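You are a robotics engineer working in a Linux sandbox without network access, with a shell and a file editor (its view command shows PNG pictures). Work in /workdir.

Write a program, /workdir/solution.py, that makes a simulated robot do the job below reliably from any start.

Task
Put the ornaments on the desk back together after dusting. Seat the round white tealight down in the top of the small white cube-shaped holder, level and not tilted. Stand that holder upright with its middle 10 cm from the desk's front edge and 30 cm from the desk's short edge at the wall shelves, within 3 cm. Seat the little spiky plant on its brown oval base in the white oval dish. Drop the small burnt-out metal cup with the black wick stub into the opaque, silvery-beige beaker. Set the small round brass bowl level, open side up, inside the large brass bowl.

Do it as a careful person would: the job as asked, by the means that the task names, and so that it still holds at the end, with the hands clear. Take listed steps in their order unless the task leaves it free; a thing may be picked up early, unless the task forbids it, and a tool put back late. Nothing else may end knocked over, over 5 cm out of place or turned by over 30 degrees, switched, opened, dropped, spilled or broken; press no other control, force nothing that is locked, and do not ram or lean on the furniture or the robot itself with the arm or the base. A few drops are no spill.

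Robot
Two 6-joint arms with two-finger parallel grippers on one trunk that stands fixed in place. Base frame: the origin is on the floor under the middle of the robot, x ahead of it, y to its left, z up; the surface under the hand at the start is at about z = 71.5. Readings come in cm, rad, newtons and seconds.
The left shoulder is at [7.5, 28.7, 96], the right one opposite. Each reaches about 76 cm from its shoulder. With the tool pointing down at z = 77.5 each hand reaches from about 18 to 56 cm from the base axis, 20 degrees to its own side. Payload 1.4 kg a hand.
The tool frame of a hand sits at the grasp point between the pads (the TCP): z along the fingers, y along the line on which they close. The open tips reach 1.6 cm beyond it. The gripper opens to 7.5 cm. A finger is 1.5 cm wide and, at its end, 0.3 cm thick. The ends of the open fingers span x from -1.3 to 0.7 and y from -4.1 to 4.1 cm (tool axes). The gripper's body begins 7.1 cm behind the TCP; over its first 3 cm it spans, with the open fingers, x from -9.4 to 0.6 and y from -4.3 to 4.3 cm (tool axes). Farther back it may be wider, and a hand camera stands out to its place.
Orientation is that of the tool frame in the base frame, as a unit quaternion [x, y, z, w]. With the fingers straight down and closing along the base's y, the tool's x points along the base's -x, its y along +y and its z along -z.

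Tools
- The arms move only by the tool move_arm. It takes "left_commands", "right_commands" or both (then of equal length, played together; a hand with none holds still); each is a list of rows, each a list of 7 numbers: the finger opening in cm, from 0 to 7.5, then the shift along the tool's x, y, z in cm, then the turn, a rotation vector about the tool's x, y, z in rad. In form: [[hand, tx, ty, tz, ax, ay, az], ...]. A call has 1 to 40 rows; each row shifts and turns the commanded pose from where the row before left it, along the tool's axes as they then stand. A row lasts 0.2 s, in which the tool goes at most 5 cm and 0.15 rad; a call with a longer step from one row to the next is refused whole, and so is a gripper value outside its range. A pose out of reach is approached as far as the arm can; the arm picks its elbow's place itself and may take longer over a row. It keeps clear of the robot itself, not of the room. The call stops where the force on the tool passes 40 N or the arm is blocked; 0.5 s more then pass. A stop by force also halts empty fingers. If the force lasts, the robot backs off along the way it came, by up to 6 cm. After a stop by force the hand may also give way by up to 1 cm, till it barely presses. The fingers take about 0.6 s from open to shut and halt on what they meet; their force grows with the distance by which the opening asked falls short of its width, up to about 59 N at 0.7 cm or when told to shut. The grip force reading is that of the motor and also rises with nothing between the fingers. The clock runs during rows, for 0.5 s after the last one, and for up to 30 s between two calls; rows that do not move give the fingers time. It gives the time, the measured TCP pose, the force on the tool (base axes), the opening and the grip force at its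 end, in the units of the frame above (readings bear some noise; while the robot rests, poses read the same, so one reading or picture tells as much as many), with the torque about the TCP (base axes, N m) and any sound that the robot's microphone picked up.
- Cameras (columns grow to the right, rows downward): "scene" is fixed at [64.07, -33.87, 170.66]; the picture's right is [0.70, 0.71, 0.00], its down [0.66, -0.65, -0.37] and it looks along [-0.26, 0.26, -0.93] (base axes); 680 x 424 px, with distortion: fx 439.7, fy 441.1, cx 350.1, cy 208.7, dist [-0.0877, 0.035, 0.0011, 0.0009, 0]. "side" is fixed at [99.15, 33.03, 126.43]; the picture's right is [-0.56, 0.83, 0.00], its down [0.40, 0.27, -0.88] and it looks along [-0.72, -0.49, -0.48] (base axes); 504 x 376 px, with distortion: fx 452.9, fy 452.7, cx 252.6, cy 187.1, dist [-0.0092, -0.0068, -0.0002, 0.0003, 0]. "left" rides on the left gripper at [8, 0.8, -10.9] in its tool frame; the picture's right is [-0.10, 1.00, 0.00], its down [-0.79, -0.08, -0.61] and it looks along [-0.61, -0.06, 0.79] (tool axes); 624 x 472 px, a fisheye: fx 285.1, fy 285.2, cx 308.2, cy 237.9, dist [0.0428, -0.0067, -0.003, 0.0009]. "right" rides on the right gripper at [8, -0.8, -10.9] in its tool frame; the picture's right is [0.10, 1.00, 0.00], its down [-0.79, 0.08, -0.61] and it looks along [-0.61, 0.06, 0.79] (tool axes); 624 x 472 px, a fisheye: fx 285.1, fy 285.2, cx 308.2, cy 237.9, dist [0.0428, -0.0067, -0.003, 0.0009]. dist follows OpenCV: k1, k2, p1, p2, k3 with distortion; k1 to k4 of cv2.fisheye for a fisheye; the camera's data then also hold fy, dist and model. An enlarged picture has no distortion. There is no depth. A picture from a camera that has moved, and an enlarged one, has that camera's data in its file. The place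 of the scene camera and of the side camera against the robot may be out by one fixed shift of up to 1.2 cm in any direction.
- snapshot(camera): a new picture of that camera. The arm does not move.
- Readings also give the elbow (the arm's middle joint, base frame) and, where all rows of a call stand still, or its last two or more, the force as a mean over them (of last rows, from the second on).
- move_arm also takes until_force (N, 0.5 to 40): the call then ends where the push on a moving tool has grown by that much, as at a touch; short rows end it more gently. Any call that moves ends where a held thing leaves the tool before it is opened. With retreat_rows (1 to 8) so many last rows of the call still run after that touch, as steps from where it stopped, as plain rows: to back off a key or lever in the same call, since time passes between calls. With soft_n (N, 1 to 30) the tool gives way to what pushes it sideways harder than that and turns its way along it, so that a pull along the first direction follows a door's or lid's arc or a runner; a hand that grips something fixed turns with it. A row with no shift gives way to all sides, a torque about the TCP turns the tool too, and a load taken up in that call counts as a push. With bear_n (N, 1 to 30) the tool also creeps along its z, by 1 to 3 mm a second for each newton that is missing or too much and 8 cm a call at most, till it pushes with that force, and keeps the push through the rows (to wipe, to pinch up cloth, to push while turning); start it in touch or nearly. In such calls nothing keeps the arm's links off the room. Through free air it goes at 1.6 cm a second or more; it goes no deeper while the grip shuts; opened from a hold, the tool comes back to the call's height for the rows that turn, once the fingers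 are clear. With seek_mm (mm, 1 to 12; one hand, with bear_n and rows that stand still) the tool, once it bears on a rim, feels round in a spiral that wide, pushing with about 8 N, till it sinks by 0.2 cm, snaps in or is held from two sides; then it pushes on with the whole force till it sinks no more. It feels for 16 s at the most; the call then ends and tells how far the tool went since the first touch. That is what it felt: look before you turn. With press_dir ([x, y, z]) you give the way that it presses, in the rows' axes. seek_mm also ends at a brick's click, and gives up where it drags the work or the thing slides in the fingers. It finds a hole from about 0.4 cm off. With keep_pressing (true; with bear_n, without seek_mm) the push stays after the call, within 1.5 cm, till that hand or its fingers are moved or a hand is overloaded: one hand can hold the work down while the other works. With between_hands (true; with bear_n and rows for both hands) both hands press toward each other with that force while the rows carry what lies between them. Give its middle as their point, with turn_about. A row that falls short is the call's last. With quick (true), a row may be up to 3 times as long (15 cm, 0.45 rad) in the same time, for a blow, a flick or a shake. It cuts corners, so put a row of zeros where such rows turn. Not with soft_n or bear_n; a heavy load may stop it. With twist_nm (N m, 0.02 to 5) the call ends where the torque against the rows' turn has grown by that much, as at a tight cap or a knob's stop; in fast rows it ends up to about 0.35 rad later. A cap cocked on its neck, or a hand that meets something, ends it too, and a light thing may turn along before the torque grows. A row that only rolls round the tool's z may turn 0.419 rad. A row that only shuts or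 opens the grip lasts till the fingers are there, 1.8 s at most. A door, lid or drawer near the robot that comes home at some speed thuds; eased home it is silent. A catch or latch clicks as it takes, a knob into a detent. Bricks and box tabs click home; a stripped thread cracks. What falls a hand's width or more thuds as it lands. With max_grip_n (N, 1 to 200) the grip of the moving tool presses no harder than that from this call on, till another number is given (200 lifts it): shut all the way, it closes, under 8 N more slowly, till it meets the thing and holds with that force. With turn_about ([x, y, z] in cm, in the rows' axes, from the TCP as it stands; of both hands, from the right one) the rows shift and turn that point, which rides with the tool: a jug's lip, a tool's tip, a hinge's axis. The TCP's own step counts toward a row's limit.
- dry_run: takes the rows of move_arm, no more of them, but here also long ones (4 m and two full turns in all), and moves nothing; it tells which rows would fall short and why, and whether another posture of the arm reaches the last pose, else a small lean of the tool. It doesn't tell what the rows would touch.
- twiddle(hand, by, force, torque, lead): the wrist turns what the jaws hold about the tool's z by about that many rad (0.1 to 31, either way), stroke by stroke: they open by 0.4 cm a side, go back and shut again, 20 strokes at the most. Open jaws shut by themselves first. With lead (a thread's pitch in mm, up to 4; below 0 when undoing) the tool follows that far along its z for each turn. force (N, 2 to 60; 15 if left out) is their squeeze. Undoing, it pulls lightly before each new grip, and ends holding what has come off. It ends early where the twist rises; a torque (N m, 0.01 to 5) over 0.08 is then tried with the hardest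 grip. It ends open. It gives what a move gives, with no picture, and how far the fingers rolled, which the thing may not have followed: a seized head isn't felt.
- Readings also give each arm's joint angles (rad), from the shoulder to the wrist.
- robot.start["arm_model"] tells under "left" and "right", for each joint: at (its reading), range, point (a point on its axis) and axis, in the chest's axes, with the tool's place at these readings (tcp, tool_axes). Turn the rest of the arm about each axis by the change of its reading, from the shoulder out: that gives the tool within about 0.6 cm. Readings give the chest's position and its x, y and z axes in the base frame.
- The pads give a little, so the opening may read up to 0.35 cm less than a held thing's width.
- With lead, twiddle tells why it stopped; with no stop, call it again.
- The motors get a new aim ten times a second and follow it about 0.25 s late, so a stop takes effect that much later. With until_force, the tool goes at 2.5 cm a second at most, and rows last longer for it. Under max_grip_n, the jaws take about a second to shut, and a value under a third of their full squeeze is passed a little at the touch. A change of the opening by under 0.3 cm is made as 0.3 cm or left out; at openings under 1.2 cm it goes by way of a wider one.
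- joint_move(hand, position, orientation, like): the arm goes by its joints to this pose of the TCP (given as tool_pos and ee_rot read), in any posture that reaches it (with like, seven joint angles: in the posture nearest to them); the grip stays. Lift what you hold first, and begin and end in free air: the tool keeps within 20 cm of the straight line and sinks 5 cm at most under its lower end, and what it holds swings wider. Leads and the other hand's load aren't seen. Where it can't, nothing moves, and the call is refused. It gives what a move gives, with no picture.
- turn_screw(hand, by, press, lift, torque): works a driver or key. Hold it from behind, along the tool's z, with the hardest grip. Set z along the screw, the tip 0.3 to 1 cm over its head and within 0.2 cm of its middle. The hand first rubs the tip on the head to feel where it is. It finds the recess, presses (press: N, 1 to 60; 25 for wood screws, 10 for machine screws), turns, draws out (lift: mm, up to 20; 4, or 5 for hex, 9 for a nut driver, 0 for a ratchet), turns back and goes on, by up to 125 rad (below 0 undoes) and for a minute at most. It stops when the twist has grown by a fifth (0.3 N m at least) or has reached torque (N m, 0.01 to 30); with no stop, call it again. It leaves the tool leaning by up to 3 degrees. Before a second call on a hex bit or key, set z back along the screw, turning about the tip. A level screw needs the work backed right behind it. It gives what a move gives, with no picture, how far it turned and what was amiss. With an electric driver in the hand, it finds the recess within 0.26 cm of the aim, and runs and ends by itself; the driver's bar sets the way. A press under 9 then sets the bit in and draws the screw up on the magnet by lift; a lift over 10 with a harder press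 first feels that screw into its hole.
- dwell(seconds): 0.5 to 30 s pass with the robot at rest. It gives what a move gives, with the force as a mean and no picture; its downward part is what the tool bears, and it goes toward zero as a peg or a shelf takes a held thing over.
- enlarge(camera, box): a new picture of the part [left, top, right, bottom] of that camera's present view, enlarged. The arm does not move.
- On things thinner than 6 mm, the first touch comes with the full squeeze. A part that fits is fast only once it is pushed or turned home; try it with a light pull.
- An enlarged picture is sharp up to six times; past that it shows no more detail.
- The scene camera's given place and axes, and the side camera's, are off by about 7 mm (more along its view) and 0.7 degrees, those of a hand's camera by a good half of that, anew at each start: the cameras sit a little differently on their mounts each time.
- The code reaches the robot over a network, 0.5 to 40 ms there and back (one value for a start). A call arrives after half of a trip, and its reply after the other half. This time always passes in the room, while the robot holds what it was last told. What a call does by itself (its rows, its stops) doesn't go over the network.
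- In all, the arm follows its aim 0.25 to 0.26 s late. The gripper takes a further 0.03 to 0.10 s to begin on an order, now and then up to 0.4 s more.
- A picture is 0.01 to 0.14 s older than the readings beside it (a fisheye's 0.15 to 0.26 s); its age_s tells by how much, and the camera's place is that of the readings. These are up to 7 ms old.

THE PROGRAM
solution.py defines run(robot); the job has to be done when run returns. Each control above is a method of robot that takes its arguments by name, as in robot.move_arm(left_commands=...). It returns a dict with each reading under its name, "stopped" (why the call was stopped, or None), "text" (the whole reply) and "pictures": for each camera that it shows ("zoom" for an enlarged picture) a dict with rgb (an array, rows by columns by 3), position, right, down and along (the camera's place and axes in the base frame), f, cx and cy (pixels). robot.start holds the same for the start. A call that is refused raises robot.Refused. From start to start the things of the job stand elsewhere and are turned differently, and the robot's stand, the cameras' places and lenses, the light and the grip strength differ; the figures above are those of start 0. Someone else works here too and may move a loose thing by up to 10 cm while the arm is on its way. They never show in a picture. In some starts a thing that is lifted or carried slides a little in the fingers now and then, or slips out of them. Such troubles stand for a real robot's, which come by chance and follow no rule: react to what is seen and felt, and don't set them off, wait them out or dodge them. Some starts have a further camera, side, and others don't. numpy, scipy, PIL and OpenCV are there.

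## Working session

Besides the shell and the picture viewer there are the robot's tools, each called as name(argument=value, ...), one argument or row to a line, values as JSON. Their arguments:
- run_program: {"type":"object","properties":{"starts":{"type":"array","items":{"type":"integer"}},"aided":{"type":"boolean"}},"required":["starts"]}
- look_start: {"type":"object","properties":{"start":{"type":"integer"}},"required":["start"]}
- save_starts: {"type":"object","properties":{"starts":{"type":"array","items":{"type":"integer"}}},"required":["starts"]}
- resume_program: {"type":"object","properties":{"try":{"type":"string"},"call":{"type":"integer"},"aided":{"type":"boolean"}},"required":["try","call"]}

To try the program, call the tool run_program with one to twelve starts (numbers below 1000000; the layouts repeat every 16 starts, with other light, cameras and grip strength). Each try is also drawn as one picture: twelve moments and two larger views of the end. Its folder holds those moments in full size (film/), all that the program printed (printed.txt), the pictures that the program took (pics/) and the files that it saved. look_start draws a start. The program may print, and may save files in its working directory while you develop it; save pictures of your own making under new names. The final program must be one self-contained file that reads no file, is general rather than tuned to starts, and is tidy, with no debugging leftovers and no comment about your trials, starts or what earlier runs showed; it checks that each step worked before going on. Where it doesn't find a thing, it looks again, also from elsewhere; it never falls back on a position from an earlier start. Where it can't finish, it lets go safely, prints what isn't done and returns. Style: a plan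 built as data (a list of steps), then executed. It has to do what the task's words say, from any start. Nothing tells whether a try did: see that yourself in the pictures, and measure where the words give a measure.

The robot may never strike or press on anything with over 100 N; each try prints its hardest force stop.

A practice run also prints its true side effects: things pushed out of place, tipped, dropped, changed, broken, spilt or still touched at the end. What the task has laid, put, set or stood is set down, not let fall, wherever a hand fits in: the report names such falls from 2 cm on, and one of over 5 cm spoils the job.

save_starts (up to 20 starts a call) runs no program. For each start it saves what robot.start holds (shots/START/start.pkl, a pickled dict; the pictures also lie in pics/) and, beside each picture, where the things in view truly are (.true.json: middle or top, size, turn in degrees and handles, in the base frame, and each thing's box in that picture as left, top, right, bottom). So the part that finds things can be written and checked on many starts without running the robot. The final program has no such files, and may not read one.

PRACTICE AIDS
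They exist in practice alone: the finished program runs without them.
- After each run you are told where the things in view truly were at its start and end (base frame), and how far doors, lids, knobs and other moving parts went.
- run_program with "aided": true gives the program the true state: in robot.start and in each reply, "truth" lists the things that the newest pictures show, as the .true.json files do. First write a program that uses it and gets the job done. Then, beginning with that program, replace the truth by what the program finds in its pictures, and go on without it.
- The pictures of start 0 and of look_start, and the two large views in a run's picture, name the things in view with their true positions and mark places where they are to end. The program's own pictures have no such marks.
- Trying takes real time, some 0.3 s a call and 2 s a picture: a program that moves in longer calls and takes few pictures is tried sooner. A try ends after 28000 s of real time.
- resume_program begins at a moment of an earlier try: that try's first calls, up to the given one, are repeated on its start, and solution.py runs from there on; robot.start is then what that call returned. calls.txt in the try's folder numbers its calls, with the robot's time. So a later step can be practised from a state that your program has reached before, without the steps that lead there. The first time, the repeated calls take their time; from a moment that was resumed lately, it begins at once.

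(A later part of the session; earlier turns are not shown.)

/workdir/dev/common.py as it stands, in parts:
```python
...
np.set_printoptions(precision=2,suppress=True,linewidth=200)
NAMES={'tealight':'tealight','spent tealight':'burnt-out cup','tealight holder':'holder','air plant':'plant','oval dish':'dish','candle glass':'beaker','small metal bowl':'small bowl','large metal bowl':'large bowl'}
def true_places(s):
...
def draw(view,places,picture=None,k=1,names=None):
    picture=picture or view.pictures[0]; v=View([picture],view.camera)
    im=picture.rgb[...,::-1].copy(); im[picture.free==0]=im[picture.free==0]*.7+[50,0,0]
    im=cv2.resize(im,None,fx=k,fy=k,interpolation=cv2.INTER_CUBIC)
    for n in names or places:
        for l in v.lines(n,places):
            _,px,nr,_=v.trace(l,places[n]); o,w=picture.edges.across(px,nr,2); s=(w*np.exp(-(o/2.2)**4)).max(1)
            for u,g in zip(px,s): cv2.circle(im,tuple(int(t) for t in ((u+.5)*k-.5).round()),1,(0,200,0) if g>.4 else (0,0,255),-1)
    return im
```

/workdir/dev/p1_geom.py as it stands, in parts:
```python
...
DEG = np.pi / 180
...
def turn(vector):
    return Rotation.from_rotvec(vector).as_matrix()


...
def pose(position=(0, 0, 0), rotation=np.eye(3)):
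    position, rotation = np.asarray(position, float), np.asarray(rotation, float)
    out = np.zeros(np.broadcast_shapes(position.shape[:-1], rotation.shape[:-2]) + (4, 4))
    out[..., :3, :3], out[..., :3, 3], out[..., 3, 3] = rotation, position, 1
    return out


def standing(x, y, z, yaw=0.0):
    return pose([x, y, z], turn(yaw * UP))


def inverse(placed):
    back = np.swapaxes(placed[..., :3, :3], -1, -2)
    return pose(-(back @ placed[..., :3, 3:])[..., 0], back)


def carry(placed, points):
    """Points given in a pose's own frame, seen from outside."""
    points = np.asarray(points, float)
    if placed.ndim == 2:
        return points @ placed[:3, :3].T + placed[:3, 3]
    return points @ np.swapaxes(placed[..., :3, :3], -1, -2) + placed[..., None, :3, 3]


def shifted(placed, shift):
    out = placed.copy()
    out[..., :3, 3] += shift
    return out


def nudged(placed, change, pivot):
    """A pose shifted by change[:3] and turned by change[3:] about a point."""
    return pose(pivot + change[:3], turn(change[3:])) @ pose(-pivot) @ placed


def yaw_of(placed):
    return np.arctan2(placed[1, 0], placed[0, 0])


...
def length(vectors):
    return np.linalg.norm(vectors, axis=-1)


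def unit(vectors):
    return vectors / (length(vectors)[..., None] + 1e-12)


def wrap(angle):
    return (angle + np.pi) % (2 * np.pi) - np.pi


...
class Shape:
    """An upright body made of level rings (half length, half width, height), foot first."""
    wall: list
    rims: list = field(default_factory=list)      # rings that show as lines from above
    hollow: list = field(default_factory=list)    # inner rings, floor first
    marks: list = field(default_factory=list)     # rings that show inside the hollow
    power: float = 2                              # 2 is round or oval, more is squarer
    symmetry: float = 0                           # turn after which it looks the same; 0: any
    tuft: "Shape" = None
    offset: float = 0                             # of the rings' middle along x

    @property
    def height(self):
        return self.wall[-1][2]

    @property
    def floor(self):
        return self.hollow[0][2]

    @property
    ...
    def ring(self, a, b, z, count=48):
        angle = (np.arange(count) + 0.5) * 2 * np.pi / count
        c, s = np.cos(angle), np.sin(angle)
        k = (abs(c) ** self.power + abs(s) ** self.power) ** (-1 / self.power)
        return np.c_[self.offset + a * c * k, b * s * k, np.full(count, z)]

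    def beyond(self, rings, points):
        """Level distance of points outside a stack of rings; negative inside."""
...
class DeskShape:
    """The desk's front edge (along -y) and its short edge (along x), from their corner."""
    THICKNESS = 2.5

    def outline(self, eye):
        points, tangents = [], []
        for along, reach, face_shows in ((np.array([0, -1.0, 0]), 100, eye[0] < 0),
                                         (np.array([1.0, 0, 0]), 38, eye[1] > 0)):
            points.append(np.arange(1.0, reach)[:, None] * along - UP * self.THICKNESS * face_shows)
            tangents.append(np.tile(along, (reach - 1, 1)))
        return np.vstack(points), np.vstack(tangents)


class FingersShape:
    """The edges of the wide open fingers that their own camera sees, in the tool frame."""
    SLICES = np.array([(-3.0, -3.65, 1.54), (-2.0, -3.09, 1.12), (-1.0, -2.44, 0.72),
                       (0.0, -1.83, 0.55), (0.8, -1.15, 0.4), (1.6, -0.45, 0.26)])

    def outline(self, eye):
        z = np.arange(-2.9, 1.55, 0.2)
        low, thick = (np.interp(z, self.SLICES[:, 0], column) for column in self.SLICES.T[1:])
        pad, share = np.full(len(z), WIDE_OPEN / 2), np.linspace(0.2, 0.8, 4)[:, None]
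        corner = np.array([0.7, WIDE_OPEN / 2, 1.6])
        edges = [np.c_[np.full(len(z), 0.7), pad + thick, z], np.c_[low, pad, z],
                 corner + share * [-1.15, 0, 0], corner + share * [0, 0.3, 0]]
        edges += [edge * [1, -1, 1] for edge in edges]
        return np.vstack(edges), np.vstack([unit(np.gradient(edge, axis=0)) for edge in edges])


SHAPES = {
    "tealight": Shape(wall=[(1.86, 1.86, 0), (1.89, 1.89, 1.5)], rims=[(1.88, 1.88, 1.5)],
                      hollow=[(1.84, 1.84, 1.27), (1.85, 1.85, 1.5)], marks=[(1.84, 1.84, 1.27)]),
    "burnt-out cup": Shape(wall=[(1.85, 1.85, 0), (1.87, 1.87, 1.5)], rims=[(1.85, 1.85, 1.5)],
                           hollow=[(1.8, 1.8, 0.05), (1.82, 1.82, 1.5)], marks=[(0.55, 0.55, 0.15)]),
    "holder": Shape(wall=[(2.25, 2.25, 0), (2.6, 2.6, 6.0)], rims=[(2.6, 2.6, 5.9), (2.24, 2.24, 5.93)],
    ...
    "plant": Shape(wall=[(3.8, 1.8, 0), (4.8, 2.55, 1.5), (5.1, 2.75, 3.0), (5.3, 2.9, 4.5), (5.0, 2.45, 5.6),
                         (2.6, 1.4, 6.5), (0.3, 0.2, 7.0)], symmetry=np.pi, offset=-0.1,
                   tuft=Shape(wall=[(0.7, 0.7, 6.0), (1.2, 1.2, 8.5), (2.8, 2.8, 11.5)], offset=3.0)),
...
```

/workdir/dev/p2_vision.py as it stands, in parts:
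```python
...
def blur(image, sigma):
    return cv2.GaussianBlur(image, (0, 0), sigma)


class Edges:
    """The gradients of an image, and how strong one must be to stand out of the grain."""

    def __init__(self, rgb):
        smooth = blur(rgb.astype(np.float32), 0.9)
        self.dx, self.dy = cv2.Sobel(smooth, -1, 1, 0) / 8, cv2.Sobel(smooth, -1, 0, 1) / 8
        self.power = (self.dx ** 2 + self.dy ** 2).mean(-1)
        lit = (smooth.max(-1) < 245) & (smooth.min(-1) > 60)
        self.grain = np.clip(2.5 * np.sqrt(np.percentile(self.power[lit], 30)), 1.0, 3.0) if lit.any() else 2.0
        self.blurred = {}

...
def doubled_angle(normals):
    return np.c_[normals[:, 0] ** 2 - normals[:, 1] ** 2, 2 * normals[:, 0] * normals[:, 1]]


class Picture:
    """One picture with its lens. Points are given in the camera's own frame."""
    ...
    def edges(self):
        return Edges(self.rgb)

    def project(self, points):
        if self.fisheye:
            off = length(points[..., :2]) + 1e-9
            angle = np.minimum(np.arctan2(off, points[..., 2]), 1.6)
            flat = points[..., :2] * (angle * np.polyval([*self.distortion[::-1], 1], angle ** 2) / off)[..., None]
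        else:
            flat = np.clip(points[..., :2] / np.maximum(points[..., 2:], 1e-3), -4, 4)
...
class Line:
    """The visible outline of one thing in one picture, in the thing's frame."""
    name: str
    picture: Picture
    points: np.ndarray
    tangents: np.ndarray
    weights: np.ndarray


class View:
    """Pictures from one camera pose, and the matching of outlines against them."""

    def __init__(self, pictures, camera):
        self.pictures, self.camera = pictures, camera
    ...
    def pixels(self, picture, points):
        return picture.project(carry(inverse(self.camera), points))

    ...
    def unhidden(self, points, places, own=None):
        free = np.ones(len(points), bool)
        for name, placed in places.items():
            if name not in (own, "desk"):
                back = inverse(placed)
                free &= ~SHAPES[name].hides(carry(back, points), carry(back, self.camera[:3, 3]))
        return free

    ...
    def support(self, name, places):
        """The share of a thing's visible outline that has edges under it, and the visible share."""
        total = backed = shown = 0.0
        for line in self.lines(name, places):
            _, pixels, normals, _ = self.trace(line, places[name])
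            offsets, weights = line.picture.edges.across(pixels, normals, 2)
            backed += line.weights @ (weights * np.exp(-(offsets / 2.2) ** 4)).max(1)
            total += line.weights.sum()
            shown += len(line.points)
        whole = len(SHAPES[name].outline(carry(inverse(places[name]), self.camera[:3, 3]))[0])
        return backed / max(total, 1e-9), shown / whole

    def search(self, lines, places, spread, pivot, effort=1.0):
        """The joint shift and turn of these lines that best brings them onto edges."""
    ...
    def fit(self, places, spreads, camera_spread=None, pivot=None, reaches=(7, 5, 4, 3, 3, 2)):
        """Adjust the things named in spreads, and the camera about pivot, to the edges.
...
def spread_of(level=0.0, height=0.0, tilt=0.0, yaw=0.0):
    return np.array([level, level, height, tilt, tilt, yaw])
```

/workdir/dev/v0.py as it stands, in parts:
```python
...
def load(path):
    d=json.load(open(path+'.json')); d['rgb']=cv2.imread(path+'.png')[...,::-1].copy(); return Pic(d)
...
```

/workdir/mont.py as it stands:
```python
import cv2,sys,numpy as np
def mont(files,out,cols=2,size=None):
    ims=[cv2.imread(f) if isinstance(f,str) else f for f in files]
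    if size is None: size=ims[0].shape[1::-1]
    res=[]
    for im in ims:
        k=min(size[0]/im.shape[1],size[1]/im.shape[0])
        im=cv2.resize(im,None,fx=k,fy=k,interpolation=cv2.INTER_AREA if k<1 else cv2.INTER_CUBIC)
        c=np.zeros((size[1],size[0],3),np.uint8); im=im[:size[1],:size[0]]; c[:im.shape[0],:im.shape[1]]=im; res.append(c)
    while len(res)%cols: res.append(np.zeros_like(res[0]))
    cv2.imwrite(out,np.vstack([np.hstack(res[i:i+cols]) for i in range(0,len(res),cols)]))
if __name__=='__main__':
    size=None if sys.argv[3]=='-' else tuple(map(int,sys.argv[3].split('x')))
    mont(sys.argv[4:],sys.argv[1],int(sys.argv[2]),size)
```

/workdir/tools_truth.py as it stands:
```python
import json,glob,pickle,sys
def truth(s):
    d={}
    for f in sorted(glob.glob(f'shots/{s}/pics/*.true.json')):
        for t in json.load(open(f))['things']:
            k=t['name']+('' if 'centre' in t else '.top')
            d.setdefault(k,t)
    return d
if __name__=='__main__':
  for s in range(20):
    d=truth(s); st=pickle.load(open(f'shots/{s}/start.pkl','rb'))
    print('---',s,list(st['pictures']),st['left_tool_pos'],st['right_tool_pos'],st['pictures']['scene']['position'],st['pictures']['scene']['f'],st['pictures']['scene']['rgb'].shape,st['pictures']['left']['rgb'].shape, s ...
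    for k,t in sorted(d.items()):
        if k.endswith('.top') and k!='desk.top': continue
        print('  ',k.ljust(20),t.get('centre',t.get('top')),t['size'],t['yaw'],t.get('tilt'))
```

View /workdir/pics/a.png

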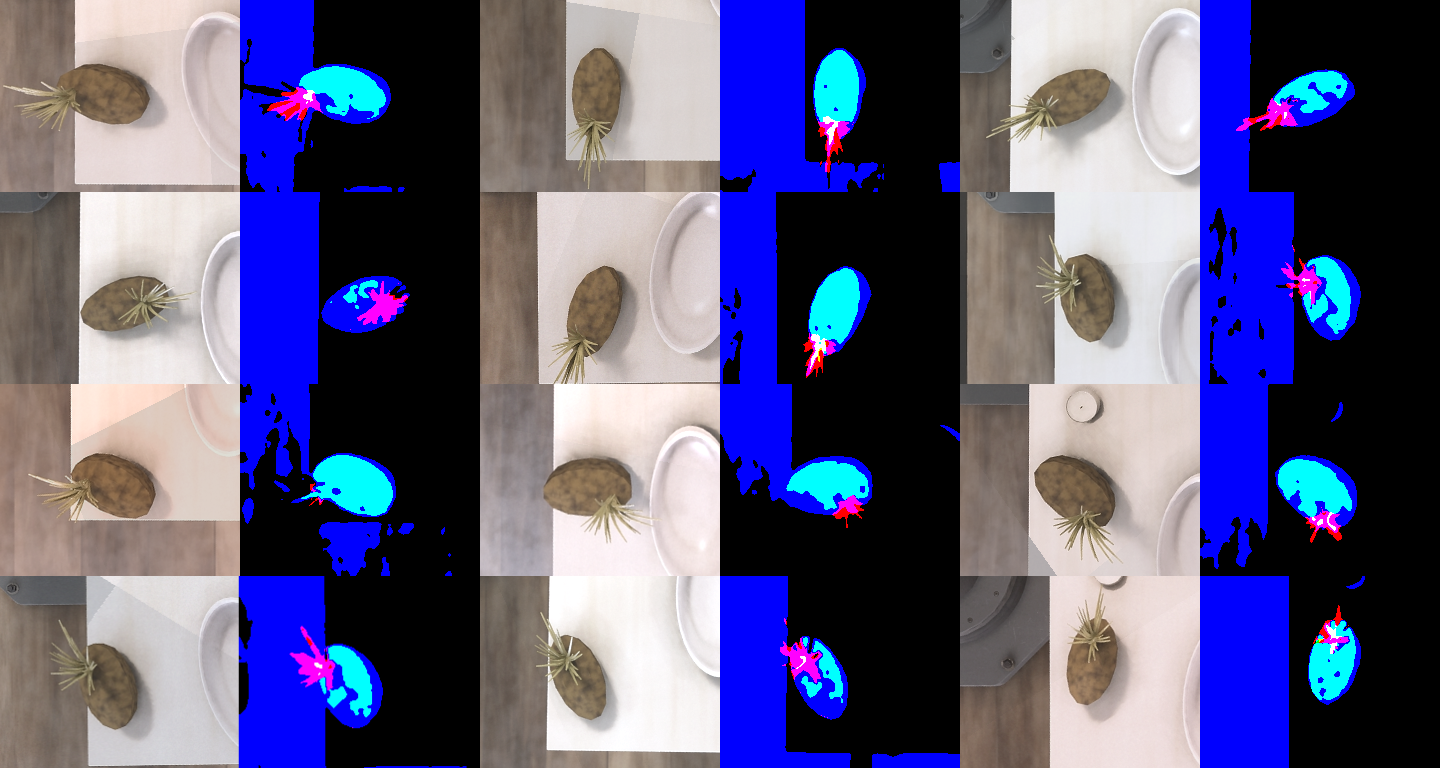

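```bash
cd /workdir; cat > dev/p3_survey.py <<'EOF'
# ---------------------------------------------------------------- finding things

CONTAINERS = {"tealight": "holder", "plant": "dish", "burnt-out cup": "beaker", "small bowl": "large bowl"}
SEARCH_ORDER = ["large bowl", "small bowl", "dish", "beaker", "holder", "plant", "burnt-out cup", "tealight"]
WORK_AREA = (15.0, 75.0, -65.0, 60.0)             # least and greatest x and y within the arms' reach

# Brightness and warmth (1 - blue / red) of a thing's top, relative to the desk's colour.
LOOKS = {"tealight": ((0.5, 1.4), (-0.2, 0.12)), "burnt-out cup": ((0.35, 1.5), (-0.25, 0.12)),
         "holder": ((0.4, 1.3), (-0.25, 0.12)), "dish": ((0.4, 1.4), (-0.25, 0.4)),
         "beaker": ((0.1, 0.9), (0.06, 0.5)), "plant": ((0.1, 0.7), (0.17, 0.8)),
         "small bowl": ((0.25, 1.1), (0.12, 0.55)), "large bowl": ((0.25, 1.1), (0.12, 0.55))}


def tints(colours):
    return colours.mean(-1), 1 - (colours[..., 2] + 0.01) / (colours[..., 0] + 0.01)


class Overhead:
    """A view redrawn as seen from straight above, where level rims keep their shape."""

    def __init__(self, view, per_cm, area=WORK_AREA):
        self.eye, self.per_cm, self.origin = view.camera[:3, 3], per_cm, np.array(area[::2])
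        x, y = np.meshgrid(np.arange(*area[:2], 1 / per_cm), np.arange(*area[2:], 1 / per_cm))
        rgb = view.colours(np.dstack([x, y, np.full(x.shape, DESK_Z)]))
        shown = cv2.erode(np.isfinite(rgb[..., 0]).astype(np.uint8), np.ones((9, 9)))
        self.rgb = np.nan_to_num(rgb)
        self.directions = blur(Edges(self.rgb).directions * shown[..., None], 1.2)

    def matches(self, image, points, wanted, height, yaws, count, apart):
        """The best places (x, y, yaw) for level points at which the image should be wanted(spin)."""
        scale = (self.eye[2] - DESK_Z) / (self.eye[2] - DESK_Z - height)
        half = int(length(points[:, :2]).max() * scale * self.per_cm) + 2
        scores = []
        for yaw in yaws:
            spin = turn(yaw * UP)[:2, :2]
            column, row = (half + points[:, :2] @ spin.T * scale * self.per_cm).round().astype(int).T
            stencil = np.zeros((2 * half + 1, 2 * half + 1, image.shape[2]), np.float32)
            np.add.at(stencil, (row, column), wanted(spin))
            scores.append(sum(cv2.filter2D(image[..., i], -1, stencil[..., i], borderType=cv2.BORDER_CONSTANT)
                              for i in range(image.shape[2])))
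        best, which = np.max(scores, 0), np.argmax(scores, 0)
        found = []
        for _ in range(count):
            row, column = np.unravel_index(best.argmax(), best.shape)
            seen_at = self.origin + np.array([column, row]) / self.per_cm
            found.append((*(self.eye[:2] + (seen_at - self.eye[:2]) / scale), yaws[which[row, column]]))
            cv2.circle(best, (int(column), int(row)), int(apart * self.per_cm), -1e9, -1)
        return found

    def drawings(self, points, tangents, weights, *search):
        """The best places for a line drawing."""
        return self.matches(self.directions, points,
                            lambda spin: -doubled_angle(tangents[:, :2] @ spin.T) * weights[:, None], *search)

    def brown_ovals(self, shape, desk):
        """The best places for a brown body of this shape."""
        brightness, warmth = tints(blur(self.rgb, 2) / desk)
        brown = blur((np.clip(warmth, 0, 0.35) * (brightness < 0.7)).astype(np.float32), 2)[..., None]
        a, b, z = max(shape.wall)
        inside = np.vstack([shape.ring(a * share, b * share, z) for share in (0.3, 0.6, 0.85)])
        around = np.vstack([shape.ring(a + wider, b + wider, z) for wider in (1.0, 1.6, 2.2)])
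        weights = np.repeat([1.0, -0.8], len(inside))[:, None]
        return self.matches(brown, np.r_[inside, around], lambda spin: weights, z - 1,
                            np.arange(0, np.pi, 10 * DEG), 12, 3)

    def guesses(self, name, desk):
        shape = SHAPES[name]
        if not shape.rims:
            return self.brown_ovals(shape, desk)
        rims = np.vstack([shape.ring(*ring, 96) for ring in shape.rims])
        a, _, z = shape.rims[0]
        return self.drawings(rims, unit(np.roll(rims, -1, 0) - np.roll(rims, 1, 0)), np.ones(len(rims)),
                             z, np.arange(0, shape.symmetry + 1e-6, 0.4 / a), 20 if a < 6 else 6, 1.5)


def median_colour(view, points):
    colours = view.colours(points)
    colours = colours[np.isfinite(colours[:, 0])]
    return np.median(colours, 0) + 1 if len(colours) else np.full(3, np.nan)


def find_desk(view):
    """The pose of the corner where the front edge meets the short edge at the shelves."""
    front, side = np.arange(-60, 15, 0.5), np.arange(-12, 35, 0.5)
    points = np.r_[np.outer(front, [0, 1]), np.outer(side, [1, 0])]
    tangents = np.r_[np.tile([0, 1], (len(front), 1)), np.tile([1, 0], (len(side), 1))]
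    weights = np.r_[np.where(front < 0, 1.0, -2.0), np.where(side > 0, 2.0, -1.0)]
    overhead = Overhead(view, 3, (0.0, 90.0, -70.0, 80.0))
    strip = np.outer(np.arange(-50.0, -1), [0, 1, 0])
    best, found = 0.45, None
    for x, y, yaw in overhead.drawings(points, tangents, weights, 0, np.arange(-12, 12.1, 1) * DEG, 12, 2.5):
        trial = {"desk": standing(x, y, DESK_Z, yaw)}
        view.fit(trial, {"desk": spread_of(1, yaw=2 * DEG)}, reaches=(4, 3, 2))
        top, floor = (view.colours(carry(trial["desk"], strip + [off, 0, 0])).mean(1) for off in (1.2, -1.2))
        backed, shown = view.support("desk", trial)
        corner_shown = np.isfinite(view.colours(carry(trial["desk"], [[12, 0, 0], [0, -8, 0]]))).all()
        score = backed * min(1, 1.3 * np.sum(top > 1.15 * floor) / max(np.isfinite(top).sum(), 20))
        if corner_shown and shown > 0.3 and score > best:
            best, found = score, trial["desk"]
    return found


def desk_colour(view, places):
    grid = carry(places["desk"], list(product(np.arange(2.0, 30, 1.5), np.arange(-90.0, -2, 1.5), [0])))
    return median_colour(view, grid[view.unhidden(grid, places)])


def has_dark_middle(view, placed):
    shape = SHAPES["burnt-out cup"]
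    middle, around = (median_colour(view, carry(placed, shape.ring(r, r, 0.2))).mean() for r in (0.3, 1.0))
    return middle < 0.65 * around


def looks_right(view, name, placed, desk):
    shape = SHAPES[name]
    a, b, z = shape.rims[-1] if shape.rims else max(shape.wall)
    top = np.vstack([shape.ring(a * share, b * share, z) for share in (0.5, 0.7, 0.85)])
    seen = tints(median_colour(view, carry(placed, top)) / desk)
    if not all(low <= value <= high for value, (low, high) in zip(seen, LOOKS[name])):
        return False
    return name not in ("tealight", "burnt-out cup") or has_dark_middle(view, placed) == (name == "burnt-out cup")


def with_tuft_turned_right(view, placed, desk):
    """The plant's pose with +x at the end that has the olive spikes."""
    tuft = SHAPES["plant"].tuft
    points = np.vstack([tuft.ring(r, r, z, 12) for z in np.arange(7, 10.6, 0.5) for r in (0.3, 0.15 * z - 0.6)])

    def olive(trial):
        r, g, b = (np.nan_to_num(view.colours(carry(trial, points)), nan=0) / desk + 0.01).T
        return np.mean(np.clip((g - b - 1.6 * (r - g)) / (r + g + b), 0, 0.1))

    return max((placed, placed @ standing(0, 0, 0, np.pi)), key=olive)


def seated_in(name, placed):
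    """The pose of something in the middle of a container's floor."""
    return placed @ pose(UP * SHAPES[name].floor)


def is_in(name, places):
    """Whether a thing is above the hollow of its container."""
    container = CONTAINERS.get(name)
    if container not in places or name not in places:
        return False
    shape = SHAPES[container]
    foot = carry(inverse(places[container]), places[name][:3, 3])
    return shape.beyond(shape.hollow, np.r_[foot[:2], shape.height]) < -0.5


def collides(name, places):
    """Whether a thing would stand inside another one that is not meant for it."""
    middle = places[name][:3, 3] + UP * SHAPES[name].height / 2
    return any(SHAPES[other].beyond(SHAPES[other].wall, carry(inverse(placed), middle)) < 0.5
               for other, placed in places.items()
               if other not in (name, "desk", CONTAINERS.get(name)) and CONTAINERS.get(other) != name)


def find_thing(view, name, places, guesses):
    """The best of these guesses for a thing on the desk or in its container, and its support."""
    shape, desk, container = SHAPES[name], desk_colour(view, places), CONTAINERS.get(name)
    best, found = 0.0, None
    for guess in guesses:
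        trial = {**places, name: guess.copy()}
        x, y, _ = carry(inverse(places["desk"]), guess[:3, 3])
        if x < -1 or y > 1 or collides(name, trial):
            continue
        if is_in(name, trial):
            trial[name][2, 3] = places[container][2, 3] + SHAPES[container].floor
        freedom = spread_of(0.7, yaw=8 * DEG * bool(shape.symmetry))
        lines, pivot = view.lines(name, trial), guess[:3, 3]
        trial[name] = nudged(trial[name], view.search(lines, trial, freedom, pivot, 0.2), pivot)
        view.fit(trial, {name: freedom + spread_of(height=0.4)}, reaches=(4, 3, 2))
        backed, shown = view.support(name, trial)
        if DEBUG: DEBUG(name, trial, backed, shown, view, desk)
        if shown > 0.4 and backed > best and looks_right(view, name, trial[name], desk):
            best, found = backed, trial[name]
    if found is not None and shape.tuft:
        found = with_tuft_turned_right(view, found, desk)
    return found, best


DEBUG = None
EOF
cat > dev/t7.py <<'EOF'
from common import *
import common
for s in map(int,sys.argv[1:]) if sys.argv[1:] else range(1,13):
    L=pickle.load(open(f'runs/005_start{s}/log.pkl','rb'))['log']; T=true_places(s); t=time.time()
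    raw=Picture(L[0]['pic']); v=View([raw],raw.stated_pose.copy()); d=find_desk(v)
    if d is None: print(s,'no desk'); continue
    for l in L[1:10]: v.add(Picture(l['pic']))
    pl={'desk':d}; ov=Overhead(v,8); off=d[:2,3]-T['desk'][:2,3]
    rec={}
    def dbg(n,tr,b,sh,view,desk):
        e=length(tr[n][:2,3]-T[n][:2,3]-off); shape=SHAPES[n]; a,bb,z=shape.rims[-1] if shape.rims else max(shape.wall)
        ti=tints(median_colour(view,carry(tr[n],np.vstack([shape.ring(a*k,bb*k,z) for k in (.5,.7,.85)])))/desk)
        rec.setdefault(n,[]).append((e<2,b,sh,ti,looks_right(view,n,tr[n],desk),tr[n][:3,3]))
    common.DEBUG=dbg; out=[]
    for n in SEARCH_ORDER:
        p,su=find_thing(v,n,pl,[standing(x,y,DESK_Z,w) for x,y,w in ov.guesses(n,desk_colour(v,pl))])
        if p is not None: pl[n]=p
        good=[r for r in rec[n] if r[0]]; bad=[r[1] for r in rec[n] if not r[0] and r[4] and r[2]>.4]
        g=max(good,key=lambda r:r[1]) if good else None
        ok=p is not None and length(p[:2,3]-T[n][:2,3]-off)<2 and (n!='plant' or abs(wrap(yaw_of(p)-yaw_of(T[n])))<.2)
        out.append(f"{n[:5]}{'' if ok else '!!!'} "+(f"{g[1]:.2f}/{max(bad+[0]):.2f} ({g[3][0]:.2f},{g[3][1]:.2f})" if g else 'none'))
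        if not ok: print(n,p if p is None else (p[:3,3],yaw_of(p)),T[n][:3,3],yaw_of(T[n]),g)
    print(s,off.round(1),' '.join(out),round(time.time()-t,1))
    pickle.dump(pl,open(f'/tmp/pl{s}.pkl','wb'))
EOF
python dev/t7.py
```

```text
plant (array([ 54.3 , -30.25,  71.47]), np.float64(1.5294850557145432)) [39.  22.5 71.5] -2.792526803190927 (np.True_, np.float64(0.45146835185758505), 1.0, (np.float32(0.44408306), np.float32(0.3317365)), True, array([39.26, 20.91, 71.41]))
1 [-0.8 -1.5] large 0.65/0.43 (0.53,0.25) small 0.79/0.30 (0.53,0.25) dish 0.76/0.35 (0.91,-0.02) beake 0.83/0.40 (0.46,0.19) holde 0.89/0.39 (0.80,0.02) plant!!! 0.45/0.49 (0.44,0.33) burnt 0.89/0.00 (1.17,-0.09) teali 0.84/0.47 (1.00,-0.01) 6.1
plant (array([34.68, 29.05, 71.65]), np.float64(1.2495317076994543)) [33.4 30.6 71.5] 1.5707963267948963 (np.True_, np.float64(0.604738534977089), 1.0, (np.float32(0.45518485), np.float32(0.3188504)), True, array([34.68, 29.05, 71.65]))
2 [ 0.  -1.4] large 0.59/0.44 (0.54,0.28) small 0.81/0.56 (0.55,0.24) dish 0.79/0.44 (0.98,-0.01) beake 0.88/0.42 (0.51,0.18) holde 0.98/0.42 (0.77,0.01) plant!!! 0.60/0.48 (0.46,0.32) burnt 0.80/0.00 (1.15,-0.08) teali 0.94/0.49 (1.04,-0.02) 5.8
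plant (array([65.4 ,  7.36, 71.43]), np.float64(0.6871174678081768)) [36.8 20.9 71.5] 2.6878070480712677 None
3 [-1.1 -0.3] large 0.95/0.44 (0.54,0.24) small 0.92/0.55 (0.54,0.23) dish 0.73/0.44 (0.98,-0.02) beake 0.85/0.40 (0.49,0.17) holde 0.83/0.39 (0.89,0.00) plant!!! none burnt 0.85/0.00 (1.09,-0.03) teali 0.87/0.63 (1.06,-0.04) 6.0
4 [1.  1.3] large 0.57/0.51 (0.50,0.24) small 0.89/0.55 (0.52,0.22) dish 0.74/0.44 (0.96,-0.04) beake 0.79/0.00 (0.47,0.14) holde 0.98/0.25 (0.75,-0.00) plant 0.69/0.54 (0.45,0.27) burnt 0.91/0.00 (1.29,-0.09) teali 0.98/0.54 (1.01,-0.00) 5.5
5 [0.2 1.9] large 0.86/0.37 (0.54,0.26) small 0.82/0.43 (0.53,0.25) dish 0.71/0.43 (0.97,-0.02) beake 0.87/0.42 (0.47,0.18) holde 0.89/0.36 (0.86,0.01) plant 0.76/0.47 (0.45,0.33) burnt 0.83/0.00 (1.24,-0.10) teali 0.92/0.54 (1.02,-0.01) 5.4
beaker (array([46.98, -6.63, 71.38]), np.float64(-6.496829731018174e-13)) [43.  -7.1 71.5] -2.9670597283903604 None
plant (array([32.93, 24.3 , 71.56]), np.float64(-1.9865734455048945)) [29.3 23.  71.5] -1.8151424220741028 None
6 [1.9 0. ] large 0.74/0.52 (0.52,0.25) small 0.89/0.65 (0.53,0.23) dish 0.61/0.45 (0.93,-0.01) beake!!! none holde 0.83/0.37 (0.86,0.01) plant!!! none burnt 0.91/0.00 (1.05,0.00) teali 0.85/0.50 (1.02,-0.01) 5.0
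7 [ 0.1 -1. ] large 0.95/0.44 (0.52,0.27) small 0.94/0.67 (0.54,0.29) dish 0.68/0.41 (0.94,-0.01) beake 0.86/0.40 (0.49,0.19) holde 0.86/0.30 (0.77,0.03) plant 0.81/0.35 (0.45,0.35) burnt 0.77/0.00 (1.14,-0.14) teali 0.74/0.51 (1.00,0.04) 5.0
tealight (array([ 40.16, -31.45,  71.42]), np.float64(-2.6496468296463867e-13)) [56.2 16.5 71.5] -1.2042771838760873 (np.True_, np.float64(0.7723212897699073), 1.0, (np.float32(0.97679615), np.float32(0.0055931807)), np.True_, array([55.2 , 15.57, 71.37]))
8 [-1.2 -1.3] large 0.90/0.47 (0.52,0.26) small 0.91/0.24 (0.53,0.24) dish 0.61/0.00 (0.96,-0.01) beake 0.81/0.39 (0.49,0.16) holde 0.85/0.37 (0.79,0.01) plant 0.81/0.50 (0.46,0.32) burnt 0.92/0.00 (1.12,-0.08) teali!!! 0.77/0.78 (0.98,0.01) 5.5
burnt-out cup None [ 31.  -15.6  71.5] -2.600540585471551 (np.True_, np.float64(0.6371119733352442), 1.0, (np.float32(1.1854712), np.float32(-0.07885289)), np.False_, array([ 32.27, -15.75,  71.56]))
9 [0.3 0. ] large 0.70/0.47 (0.51,0.29) small 0.89/0.67 (0.53,0.25) dish 0.78/0.45 (0.98,-0.02) beake 0.84/0.44 (0.49,0.17) holde 0.86/0.33 (0.78,0.00) plant 0.76/0.47 (0.45,0.31) burnt!!! 0.64/0.00 (1.19,-0.08) teali 0.80/0.69 (1.02,0.01) 5.3
10 [-0.1  1. ] large 0.93/0.41 (0.55,0.23) small 0.87/0.59 (0.56,0.22) dish 0.72/0.43 (0.93,-0.03) beake 0.85/0.40 (0.38,0.15) holde 0.92/0.29 (0.83,0.01) plant 0.63/0.46 (0.42,0.32) burnt 0.82/0.00 (1.21,-0.08) teali 0.90/0.61 (1.07,-0.02) 5.7
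plant (array([37.16, 31.68, 71.43]), np.float64(-1.9609988459779442)) [38.1 30.1 71.5] -2.007128639793479 None
11 [-2.7 -0.3] large 0.92/0.55 (0.53,0.22) small 0.87/0.59 (0.54,0.25) dish 0.66/0.46 (0.99,-0.02) beake 0.84/0.39 (0.47,0.17) holde 0.89/0.38 (0.83,0.01) plant!!! none burnt 0.85/0.00 (1.08,-0.03) teali 0.98/0.53 (1.04,-0.03) 5.4
plant (array([38.26, 19.97, 71.48]), np.float64(-1.409070334577643)) [34.8 19.1 71.5] -1.361356816555577 None
12 [ 2.  -1.3] large 0.61/0.54 (0.55,0.26) small 0.79/0.55 (0.53,0.26) dish 0.69/0.48 (0.98,-0.01) beake 0.81/0.42 (0.52,0.19) holde 0.70/0.36 (0.85,0.02) plant!!! none burnt 0.74/0.00 (1.06,-0.06) teali 0.91/0.50 (1.02,-0.01) 5.1
```

```bash
cd /workdir; cat > dev/t8.py <<'EOF'
from common import *
ims=[]
for s in range(1,13):
    pl=pickle.load(open(f'/tmp/pl{s}.pkl','rb')); T=true_places(s)
    print(s,' '.join(f"{n[:4]}{(pl[n][:3,3]-T[n][:3,3]).round(1)}" for n in pl),round(yaw_of(pl['desk'])/DEG,2))
for s,n in [(1,'plant'),(2,'plant'),(3,'plant'),(8,'tealight'),(9,'burnt-out cup'),(4,'large bowl')]:
    pl=pickle.load(open(f'/tmp/pl{s}.pkl','rb')); T=true_places(s)
    L=pickle.load(open(f'runs/005_start{s}/log.pkl','rb'))['log']
    raw=Picture(L[0]['pic']); v=View([raw],raw.stated_pose.copy())
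    for l in L[1:10]: v.add(Picture(l['pic']))
    if n not in pl or (s,n) in [(1,'plant'),(3,'plant')]:
        pl[n]=shifted(T[n],pl['holder'][:3,3]-T['holder'][:3,3]); v.fit(pl,{n:spread_of(.7,0,0,.1)}); print(v.support(n,pl))
    p=min(v.pictures[1:],key=lambda p:length(v.pixels(p,pl[n][:3,3]+2*UP)-[340,211]))
    u=(v.pixels(p,pl[n][:3,3]+2*UP)*2).astype(int); im=cv2.copyMakeBorder(draw(v,pl,p,2),260,260,260,260,0); ims.append(im[u[1]:u[1]+520,u[0]:u[0]+520])
mont(ims,'pics/a.png',3)
EOF
python dev/t8.py
```

```text
1 desk[-0.8 -1.5  0. ] larg[ 0.  -1.5  0.9] smal[-0.3 -1.8  0.1] dish[-0.3 -1.6  0.7] beak[-0.2 -1.7  0.8] hold[-0.6 -1.7  0.3] plan[ 15.3 -52.8  -0. ] burn[-0.6 -1.9  0.1] teal[-0.3 -1.7 -0.1] 0.07
2 desk[ 0.  -1.4 -0. ] larg[ 0.5 -1.1 -0.1] smal[ 0.6 -1.4  0.4] dish[ 0.2 -1.3  0.7] beak[ 0.3 -1.2  0.2] hold[ 0.2 -1.4 -0.1] plan[ 1.3 -1.5  0.1] burn[ 0.2 -1.4  0.1] teal[ 0.3 -1.5 -0.2] 0.19
3 desk[-1.1 -0.3 -0. ] larg[-0.5  0.   0.5] smal[-0.4 -0.4  0.1] dish[-0.8 -0.2  0.4] beak[-0.6 -0.2  0.2] hold[-0.6  0.1 -0.1] plan[ 28.6 -13.5  -0.1] burn[-0.7 -0.4 -0. ] teal[-0.8 -0.3  0.1] 0.54
4 desk[1.  1.3 0. ] larg[ 1.4  1.  -0.2] smal[1.5 0.7 0.2] dish[1.  1.1 0.1] beak[1.3 0.9 0.6] hold[1.2 0.8 0.1] plan[0.7 1.1 0. ] burn[1.3 0.8 0. ] teal[ 1.4  1.  -0. ] 0.42
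5 desk[0.2 1.9 0. ] larg[-0.2  1.7  0.6] smal[-0.1  1.7  0. ] dish[0.4 1.4 0.8] beak[0.1 1.5 0.1] hold[-0.1  1.7 -0.2] plan[0.3 1.6 0.5] burn[-0.1  1.7 -0. ] teal[ 0.1  1.6 -0.2] -0.42
6 desk[ 1.9  0.  -0. ] larg[ 1.9  0.6 -0.3] smal[ 2.1  0.4 -0.1] dish[1.8 0.2 0.1] beak[ 4.   0.5 -0.1] hold[ 1.9  0.3 -0.2] plan[3.6 1.3 0.1] burn[ 1.9  0.3 -0. ] teal[1.8 0.3 0. ] 0.05
7 desk[ 0.1 -1.  -0. ] larg[-0.  -0.3  0.2] smal[ 0.2 -0.3  0.2] dish[-0.  -0.6 -0.2] beak[ 0.  -0.4 -0.2] hold[ 0.1 -0.6 -0.2] plan[ 0.4 -0.7  0.1] burn[ 0.2 -0.4  0. ] teal[-0.  -0.5 -0.1] 0.07
8 desk[-1.2 -1.3  0. ] larg[-0.9 -0.7  0.5] smal[-0.8 -0.8  0.3] dish[-0.9 -1.3 -0.1] beak[-0.8 -0.6 -0.2] hold[-0.9 -0.8 -0.2] plan[-1.  -1.1  0.1] burn[-0.8 -0.8  0.1] teal[-16.  -47.9  -0.1] 0.27
9 desk[ 0.3  0.  -0. ] larg[ 0.9  0.2 -0.3] smal[ 1.  -0.1  0.3] dish[ 0.6 -0.1  0.5] beak[ 0.7 -0.   0.4] hold[ 0.6 -0.  -0. ] plan[ 0.6 -0.2  0.4] teal[ 0.5 -0.  -0. ] 0.32
10 desk[-0.1  1.   0. ] larg[-0.9  1.   0.5] smal[-0.7  1.1 -0. ] dish[-0.2  0.7  0.5] beak[-0.5  0.8  0.3] hold[-0.7  1.  -0.2] plan[ 0.1  1.2 -0.1] burn[-0.7  0.9 -0.1] teal[-0.5  0.9 -0. ] -0.54
11 desk[-2.7 -0.3  0. ] larg[-1.6  0.3  0.9] smal[-1.5 -0.2  0.8] dish[-2.  -0.   0.4] beak[-1.7 -0.1  0.4] hold[-1.9 -0.3 -0. ] plan[-0.9  1.6 -0.1] burn[-1.8 -0.4 -0. ] teal[-2.  -0.3 -0.1] 0.98
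12 desk[ 2.  -1.3  0. ] larg[ 2.  -1.4 -0. ] smal[ 1.8 -1.5  0.3] dish[ 2.  -1.4  0.4] beak[ 2.  -1.4  0.4] hold[ 2.2 -1.1 -0.1] plan[ 3.5  0.9 -0. ] burn[ 1.9 -1.6 -0. ] teal[ 2.  -1.4 -0.1] -0.04
(np.float64(0.7571266626745217), 1.0)
(np.float64(0.8195128048157496), 1.0)
(np.float64(0.8120625108672554), 1.0)
```

View /workdir/pics/a.png

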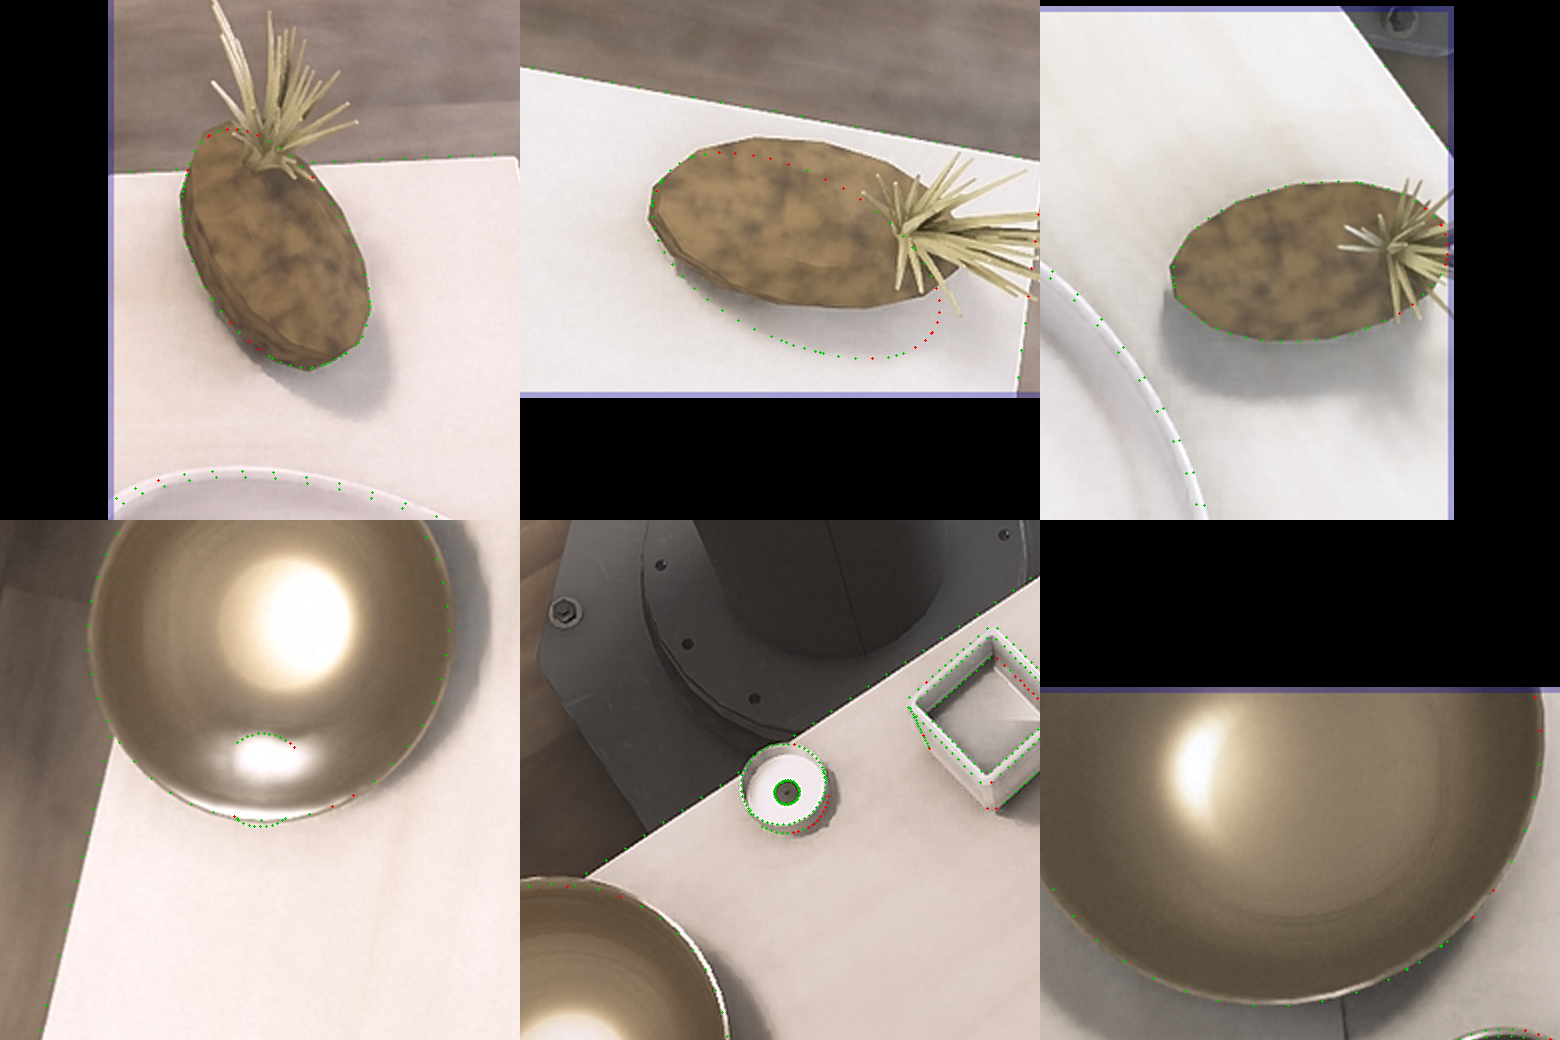

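```bash
cd /workdir; python - <<'EOF'
p=open('dev/p1_geom.py').read()
p=p.replace('''    offset: float = 0                             # of the rings' middle along x
''','''    offset: float = 0                             # of the rings' middle along x
    brown: bool = False                           # told from its own shadow by hue
''').replace('''symmetry=np.pi, offset=-0.1,''','''symmetry=np.pi, offset=-0.1, brown=True,''')
p=p.replace('''    THICKNESS = 2.5
''','''    THICKNESS = 2.5
    brown = False
''').replace('''(0.8, -1.15, 0.4), (1.6, -0.45, 0.26)])
''','''(0.8, -1.15, 0.4), (1.6, -0.45, 0.26)])
    brown = False
''')
open('dev/p1_geom.py','w').write(p)
p=open('dev/p2_vision.py').read()
p=p.replace('''        return Edges(self.rgb)

''','''        return Edges(self.rgb)

    @cached_property
    def hue_edges(self):
        light = np.log(blur(self.rgb.astype(np.float32), 0.6) + 15)
        return Edges(128 + 130 * (light[..., :2] - light[..., 2:]), least_grain=2.5)

''').replace('def __init__(self, rgb):\n        smooth','def __init__(self, rgb, least_grain=1.0):\n        smooth').replace("30)), 1.0, 3.0) if lit.any() else 2.0","30)), least_grain, 3.0) if lit.any() else 3.0")
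p=p.replace('''    weights: np.ndarray

''','''    weights: np.ndarray

    @property
    def edges(self):
        return self.picture.hue_edges if SHAPES[self.name].brown else self.picture.edges

''').replace('line.picture.edges.','line.edges.')
open('dev/p2_vision.py','w').write(p)
p=open('dev/p3_survey.py').read()
p=p.replace("if not shape.rims:\n","if shape.brown:\n")
a=p.index('def collides'); b=p.index('DEBUG = None')
p=p[:a]+'''def collides(name, places):
    """Whether a thing would stand inside another one that is not meant for it."""
    skin = carry(places[name], SHAPES[name].skin[0][::2, ::4].reshape(-1, 3))
    return any(SHAPES[other].beyond(SHAPES[other].wall, carry(inverse(placed), skin)).min() < -1
               for other, placed in places.items()
               if other not in (name, "desk", CONTAINERS.get(name)) and CONTAINERS.get(other) != name)


def find_thing(view, name, places, guesses):
    """The best of these guesses for a thing on the desk or in its container, and its support."""
    shape, desk, container = SHAPES[name], desk_colour(view, places), CONTAINERS.get(name)
    freedom = spread_of(0.7, yaw=8 * DEG * bool(shape.symmetry))
    best, found = 0.0, None
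    for guess, search in product(guesses, (False, True)):
        trial = {**places, name: guess.copy()}
        x, y, _ = carry(inverse(places["desk"]), guess[:3, 3])
        if x < -1 or y > 1 or collides(name, trial):
            continue
        if is_in(name, trial):
            trial[name][2, 3] = places[container][2, 3] + SHAPES[container].floor
        if search:
            change = view.search(view.lines(name, trial), trial, freedom, guess[:3, 3], 0.2)
            trial[name] = nudged(trial[name], change, guess[:3, 3])
        view.fit(trial, {name: freedom}, reaches=(5, 4, 3, 2))
        backed, shown = view.support(name, trial)
        score = backed * min(1, shown + (0.6 if is_in(name, trial) else 0.3))
        if DEBUG: DEBUG(name, trial, score, shown, view, desk)
        if score > best and not collides(name, trial) and looks_right(view, name, trial[name], desk):
            best, found = score, trial[name]
    if found is not None and shape.tuft:
        found = with_tuft_turned_right(view, found, desk)
    return found, best


'''+p[b:]
open('dev/p3_survey.py','w').write(p)
p=open('dev/common.py').read()
p=p.replace("o,w=picture.edges.across","o,w=l.edges.across")
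p+='''
def truth_places(tr):
    return {NAMES[t['name']]:standing(*t['centre'][:2],71.5,t['yaw']*DEG) for t in tr or [] if t['name'] in NAMES and 'centre' in t}
'''
open('dev/common.py','w').write(p)
p=open('dev/t7.py').read()
p=p.replace("T=true_places(s); t","T={**true_places(s),**truth_places(L[0]['truth'])}; t")
open('dev/t7.py','w').write(p)
EOF
python dev/t7.py; python -c "
import pickle
L=pickle.load(open('runs/005_start6/log.pkl','rb'))['log']
for t in L[0]['truth'][:30]:
    if t['name'] in('candle glass','tealight'): print(t)"
```

```text
1 [-0.8 -1.5] large 0.62/0.43 (0.55,0.25) small 0.81/0.34 (0.54,0.25) dish 0.72/0.35 (0.91,-0.02) beake 0.78/0.40 (0.46,0.19) holde 0.88/0.39 (0.81,0.02) plant 0.70/0.25 (0.45,0.33) burnt 0.89/0.00 (1.17,-0.09) teali 0.84/0.70 (1.00,-0.01) 5.8
2 [ 0.  -1.4] large 0.60/0.44 (0.53,0.28) small 0.81/0.56 (0.55,0.25) dish 0.71/0.45 (0.99,-0.01) beake 0.87/0.41 (0.51,0.18) holde 0.98/0.43 (0.77,0.01) plant 0.74/0.20 (0.46,0.33) burnt 0.80/0.00 (1.15,-0.08) teali 0.93/0.52 (1.04,-0.02) 5.8
3 [-1.1 -0.3] large 0.84/0.45 (0.54,0.24) small 0.93/0.56 (0.54,0.23) dish 0.70/0.45 (0.98,-0.02) beake 0.84/0.38 (0.49,0.17) holde 0.83/0.38 (0.89,0.00) plant 0.71/0.23 (0.46,0.31) burnt 0.83/0.00 (1.09,-0.03) teali 0.86/0.63 (1.06,-0.04) 5.6
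4 [1.  1.3] large 0.58/0.52 (0.50,0.24) small 0.87/0.56 (0.52,0.22) dish 0.75/0.45 (0.96,-0.04) beake 0.76/0.00 (0.47,0.14) holde 0.98/0.26 (0.75,-0.01) plant 0.68/0.28 (0.45,0.28) burnt 0.91/0.00 (1.29,-0.09) teali 0.98/0.75 (1.01,-0.00) 5.4
5 [0.2 1.9] large 0.75/0.35 (0.55,0.26) small 0.88/0.42 (0.53,0.24) dish 0.64/0.43 (0.97,-0.01) beake 0.87/0.42 (0.47,0.18) holde 0.89/0.36 (0.86,0.01) plant 0.71/0.25 (0.46,0.33) burnt 0.83/0.00 (1.24,-0.11) teali 0.92/0.53 (1.02,-0.01) 5.4
6 [1.9 0. ] large 0.87/0.52 (0.53,0.24) small 0.89/0.65 (0.53,0.23) dish 0.61/0.45 (0.93,-0.02) beake 0.85/0.44 (0.47,0.18) holde 0.83/0.38 (0.85,0.01) plant 0.80/0.22 (0.44,0.33) burnt 0.91/0.00 (1.05,0.00) teali 0.85/0.50 (1.02,-0.01) 5.3
7 [ 0.1 -1. ] large 0.95/0.43 (0.52,0.27) small 0.94/0.67 (0.54,0.28) dish 0.68/0.46 (0.94,-0.01) beake 0.86/0.40 (0.49,0.20) holde 0.87/0.32 (0.77,0.03) plant 0.81/0.29 (0.45,0.34) burnt 0.77/0.00 (1.14,-0.14) teali 0.75/0.67 (1.00,0.04) 5.5
tealight (array([37.96, -8.43, 71.5 ]), np.float64(4.835338778513615e-13)) [56.2 16.5 71.5] -1.2042771838760873 (np.True_, np.float64(0.7742787145388711), 1.0, (np.float32(0.97679615), np.float32(0.0055931807)), np.True_, array([55.19, 15.52, 71.5 ]))
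8 [-1.2 -1.3] large 0.82/0.47 (0.52,0.25) small 0.91/0.55 (0.53,0.24) dish 0.71/0.36 (0.96,-0.01) beake 0.80/0.39 (0.49,0.16) holde 0.85/0.38 (0.79,0.01) plant 0.76/0.27 (0.46,0.32) burnt 0.92/0.00 (1.12,-0.08) teali!!! 0.77/0.90 (0.98,0.01) 5.9
burnt-out cup None [ 31.  -15.6  71.5] -2.600540585471551 (np.True_, np.float64(0.6270109374453938), 1.0, (np.float32(1.1843183), np.float32(-0.07585037)), np.False_, array([ 32.26, -15.74,  71.5 ]))
9 [0.3 0. ] large 0.74/0.46 (0.51,0.25) small 0.87/0.67 (0.53,0.25) dish 0.76/0.45 (0.98,-0.02) beake 0.85/0.43 (0.49,0.17) holde 0.86/0.34 (0.78,0.01) plant 0.72/0.21 (0.45,0.31) burnt!!! 0.63/0.00 (1.18,-0.08) teali 0.80/0.67 (1.01,0.02) 6.0
10 [-0.1  1. ] large 0.85/0.41 (0.55,0.22) small 0.86/0.59 (0.56,0.22) dish 0.69/0.40 (0.93,-0.03) beake 0.84/0.39 (0.38,0.15) holde 0.92/0.29 (0.83,0.01) plant 0.69/0.35 (0.43,0.32) burnt 0.81/0.00 (1.21,-0.08) teali 0.90/0.59 (1.07,-0.02) 6.1
11 [-2.7 -0.3] large 0.66/0.55 (0.53,0.22) small 0.76/0.57 (0.53,0.23) dish 0.70/0.47 (0.99,-0.02) beake 0.83/0.40 (0.47,0.17) holde 0.89/0.37 (0.83,0.01) plant 0.76/0.16 (0.45,0.30) burnt 0.85/0.00 (1.08,-0.03) teali 0.98/0.54 (1.04,-0.03) 5.7
12 [ 2.  -1.3] large 0.61/0.54 (0.55,0.26) small 0.78/0.55 (0.53,0.26) dish 0.69/0.47 (0.98,-0.01) beake 0.81/0.42 (0.52,0.19) holde 0.70/0.46 (0.86,0.03) plant 0.82/0.26 (0.49,0.33) burnt 0.74/0.00 (1.06,-0.06) teali 0.91/0.50 (1.02,-0.01) 5.4
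{'name': 'tealight', 'centre': [42.6, 4.3, 72.3], 'size': [3.8, 3.8, 1.7], 'yaw': -41.0, 'tilt': 0, 'foot_top_z': [71.5, 73.2]}
{'name': 'candle glass', 'centre': [43.0, -7.1, 76.2], 'size': [8.6, 8.4, 9.5], 'yaw': -170.0, 'tilt': 0, 'foot_top_z': [71.5, 81.0]}
```

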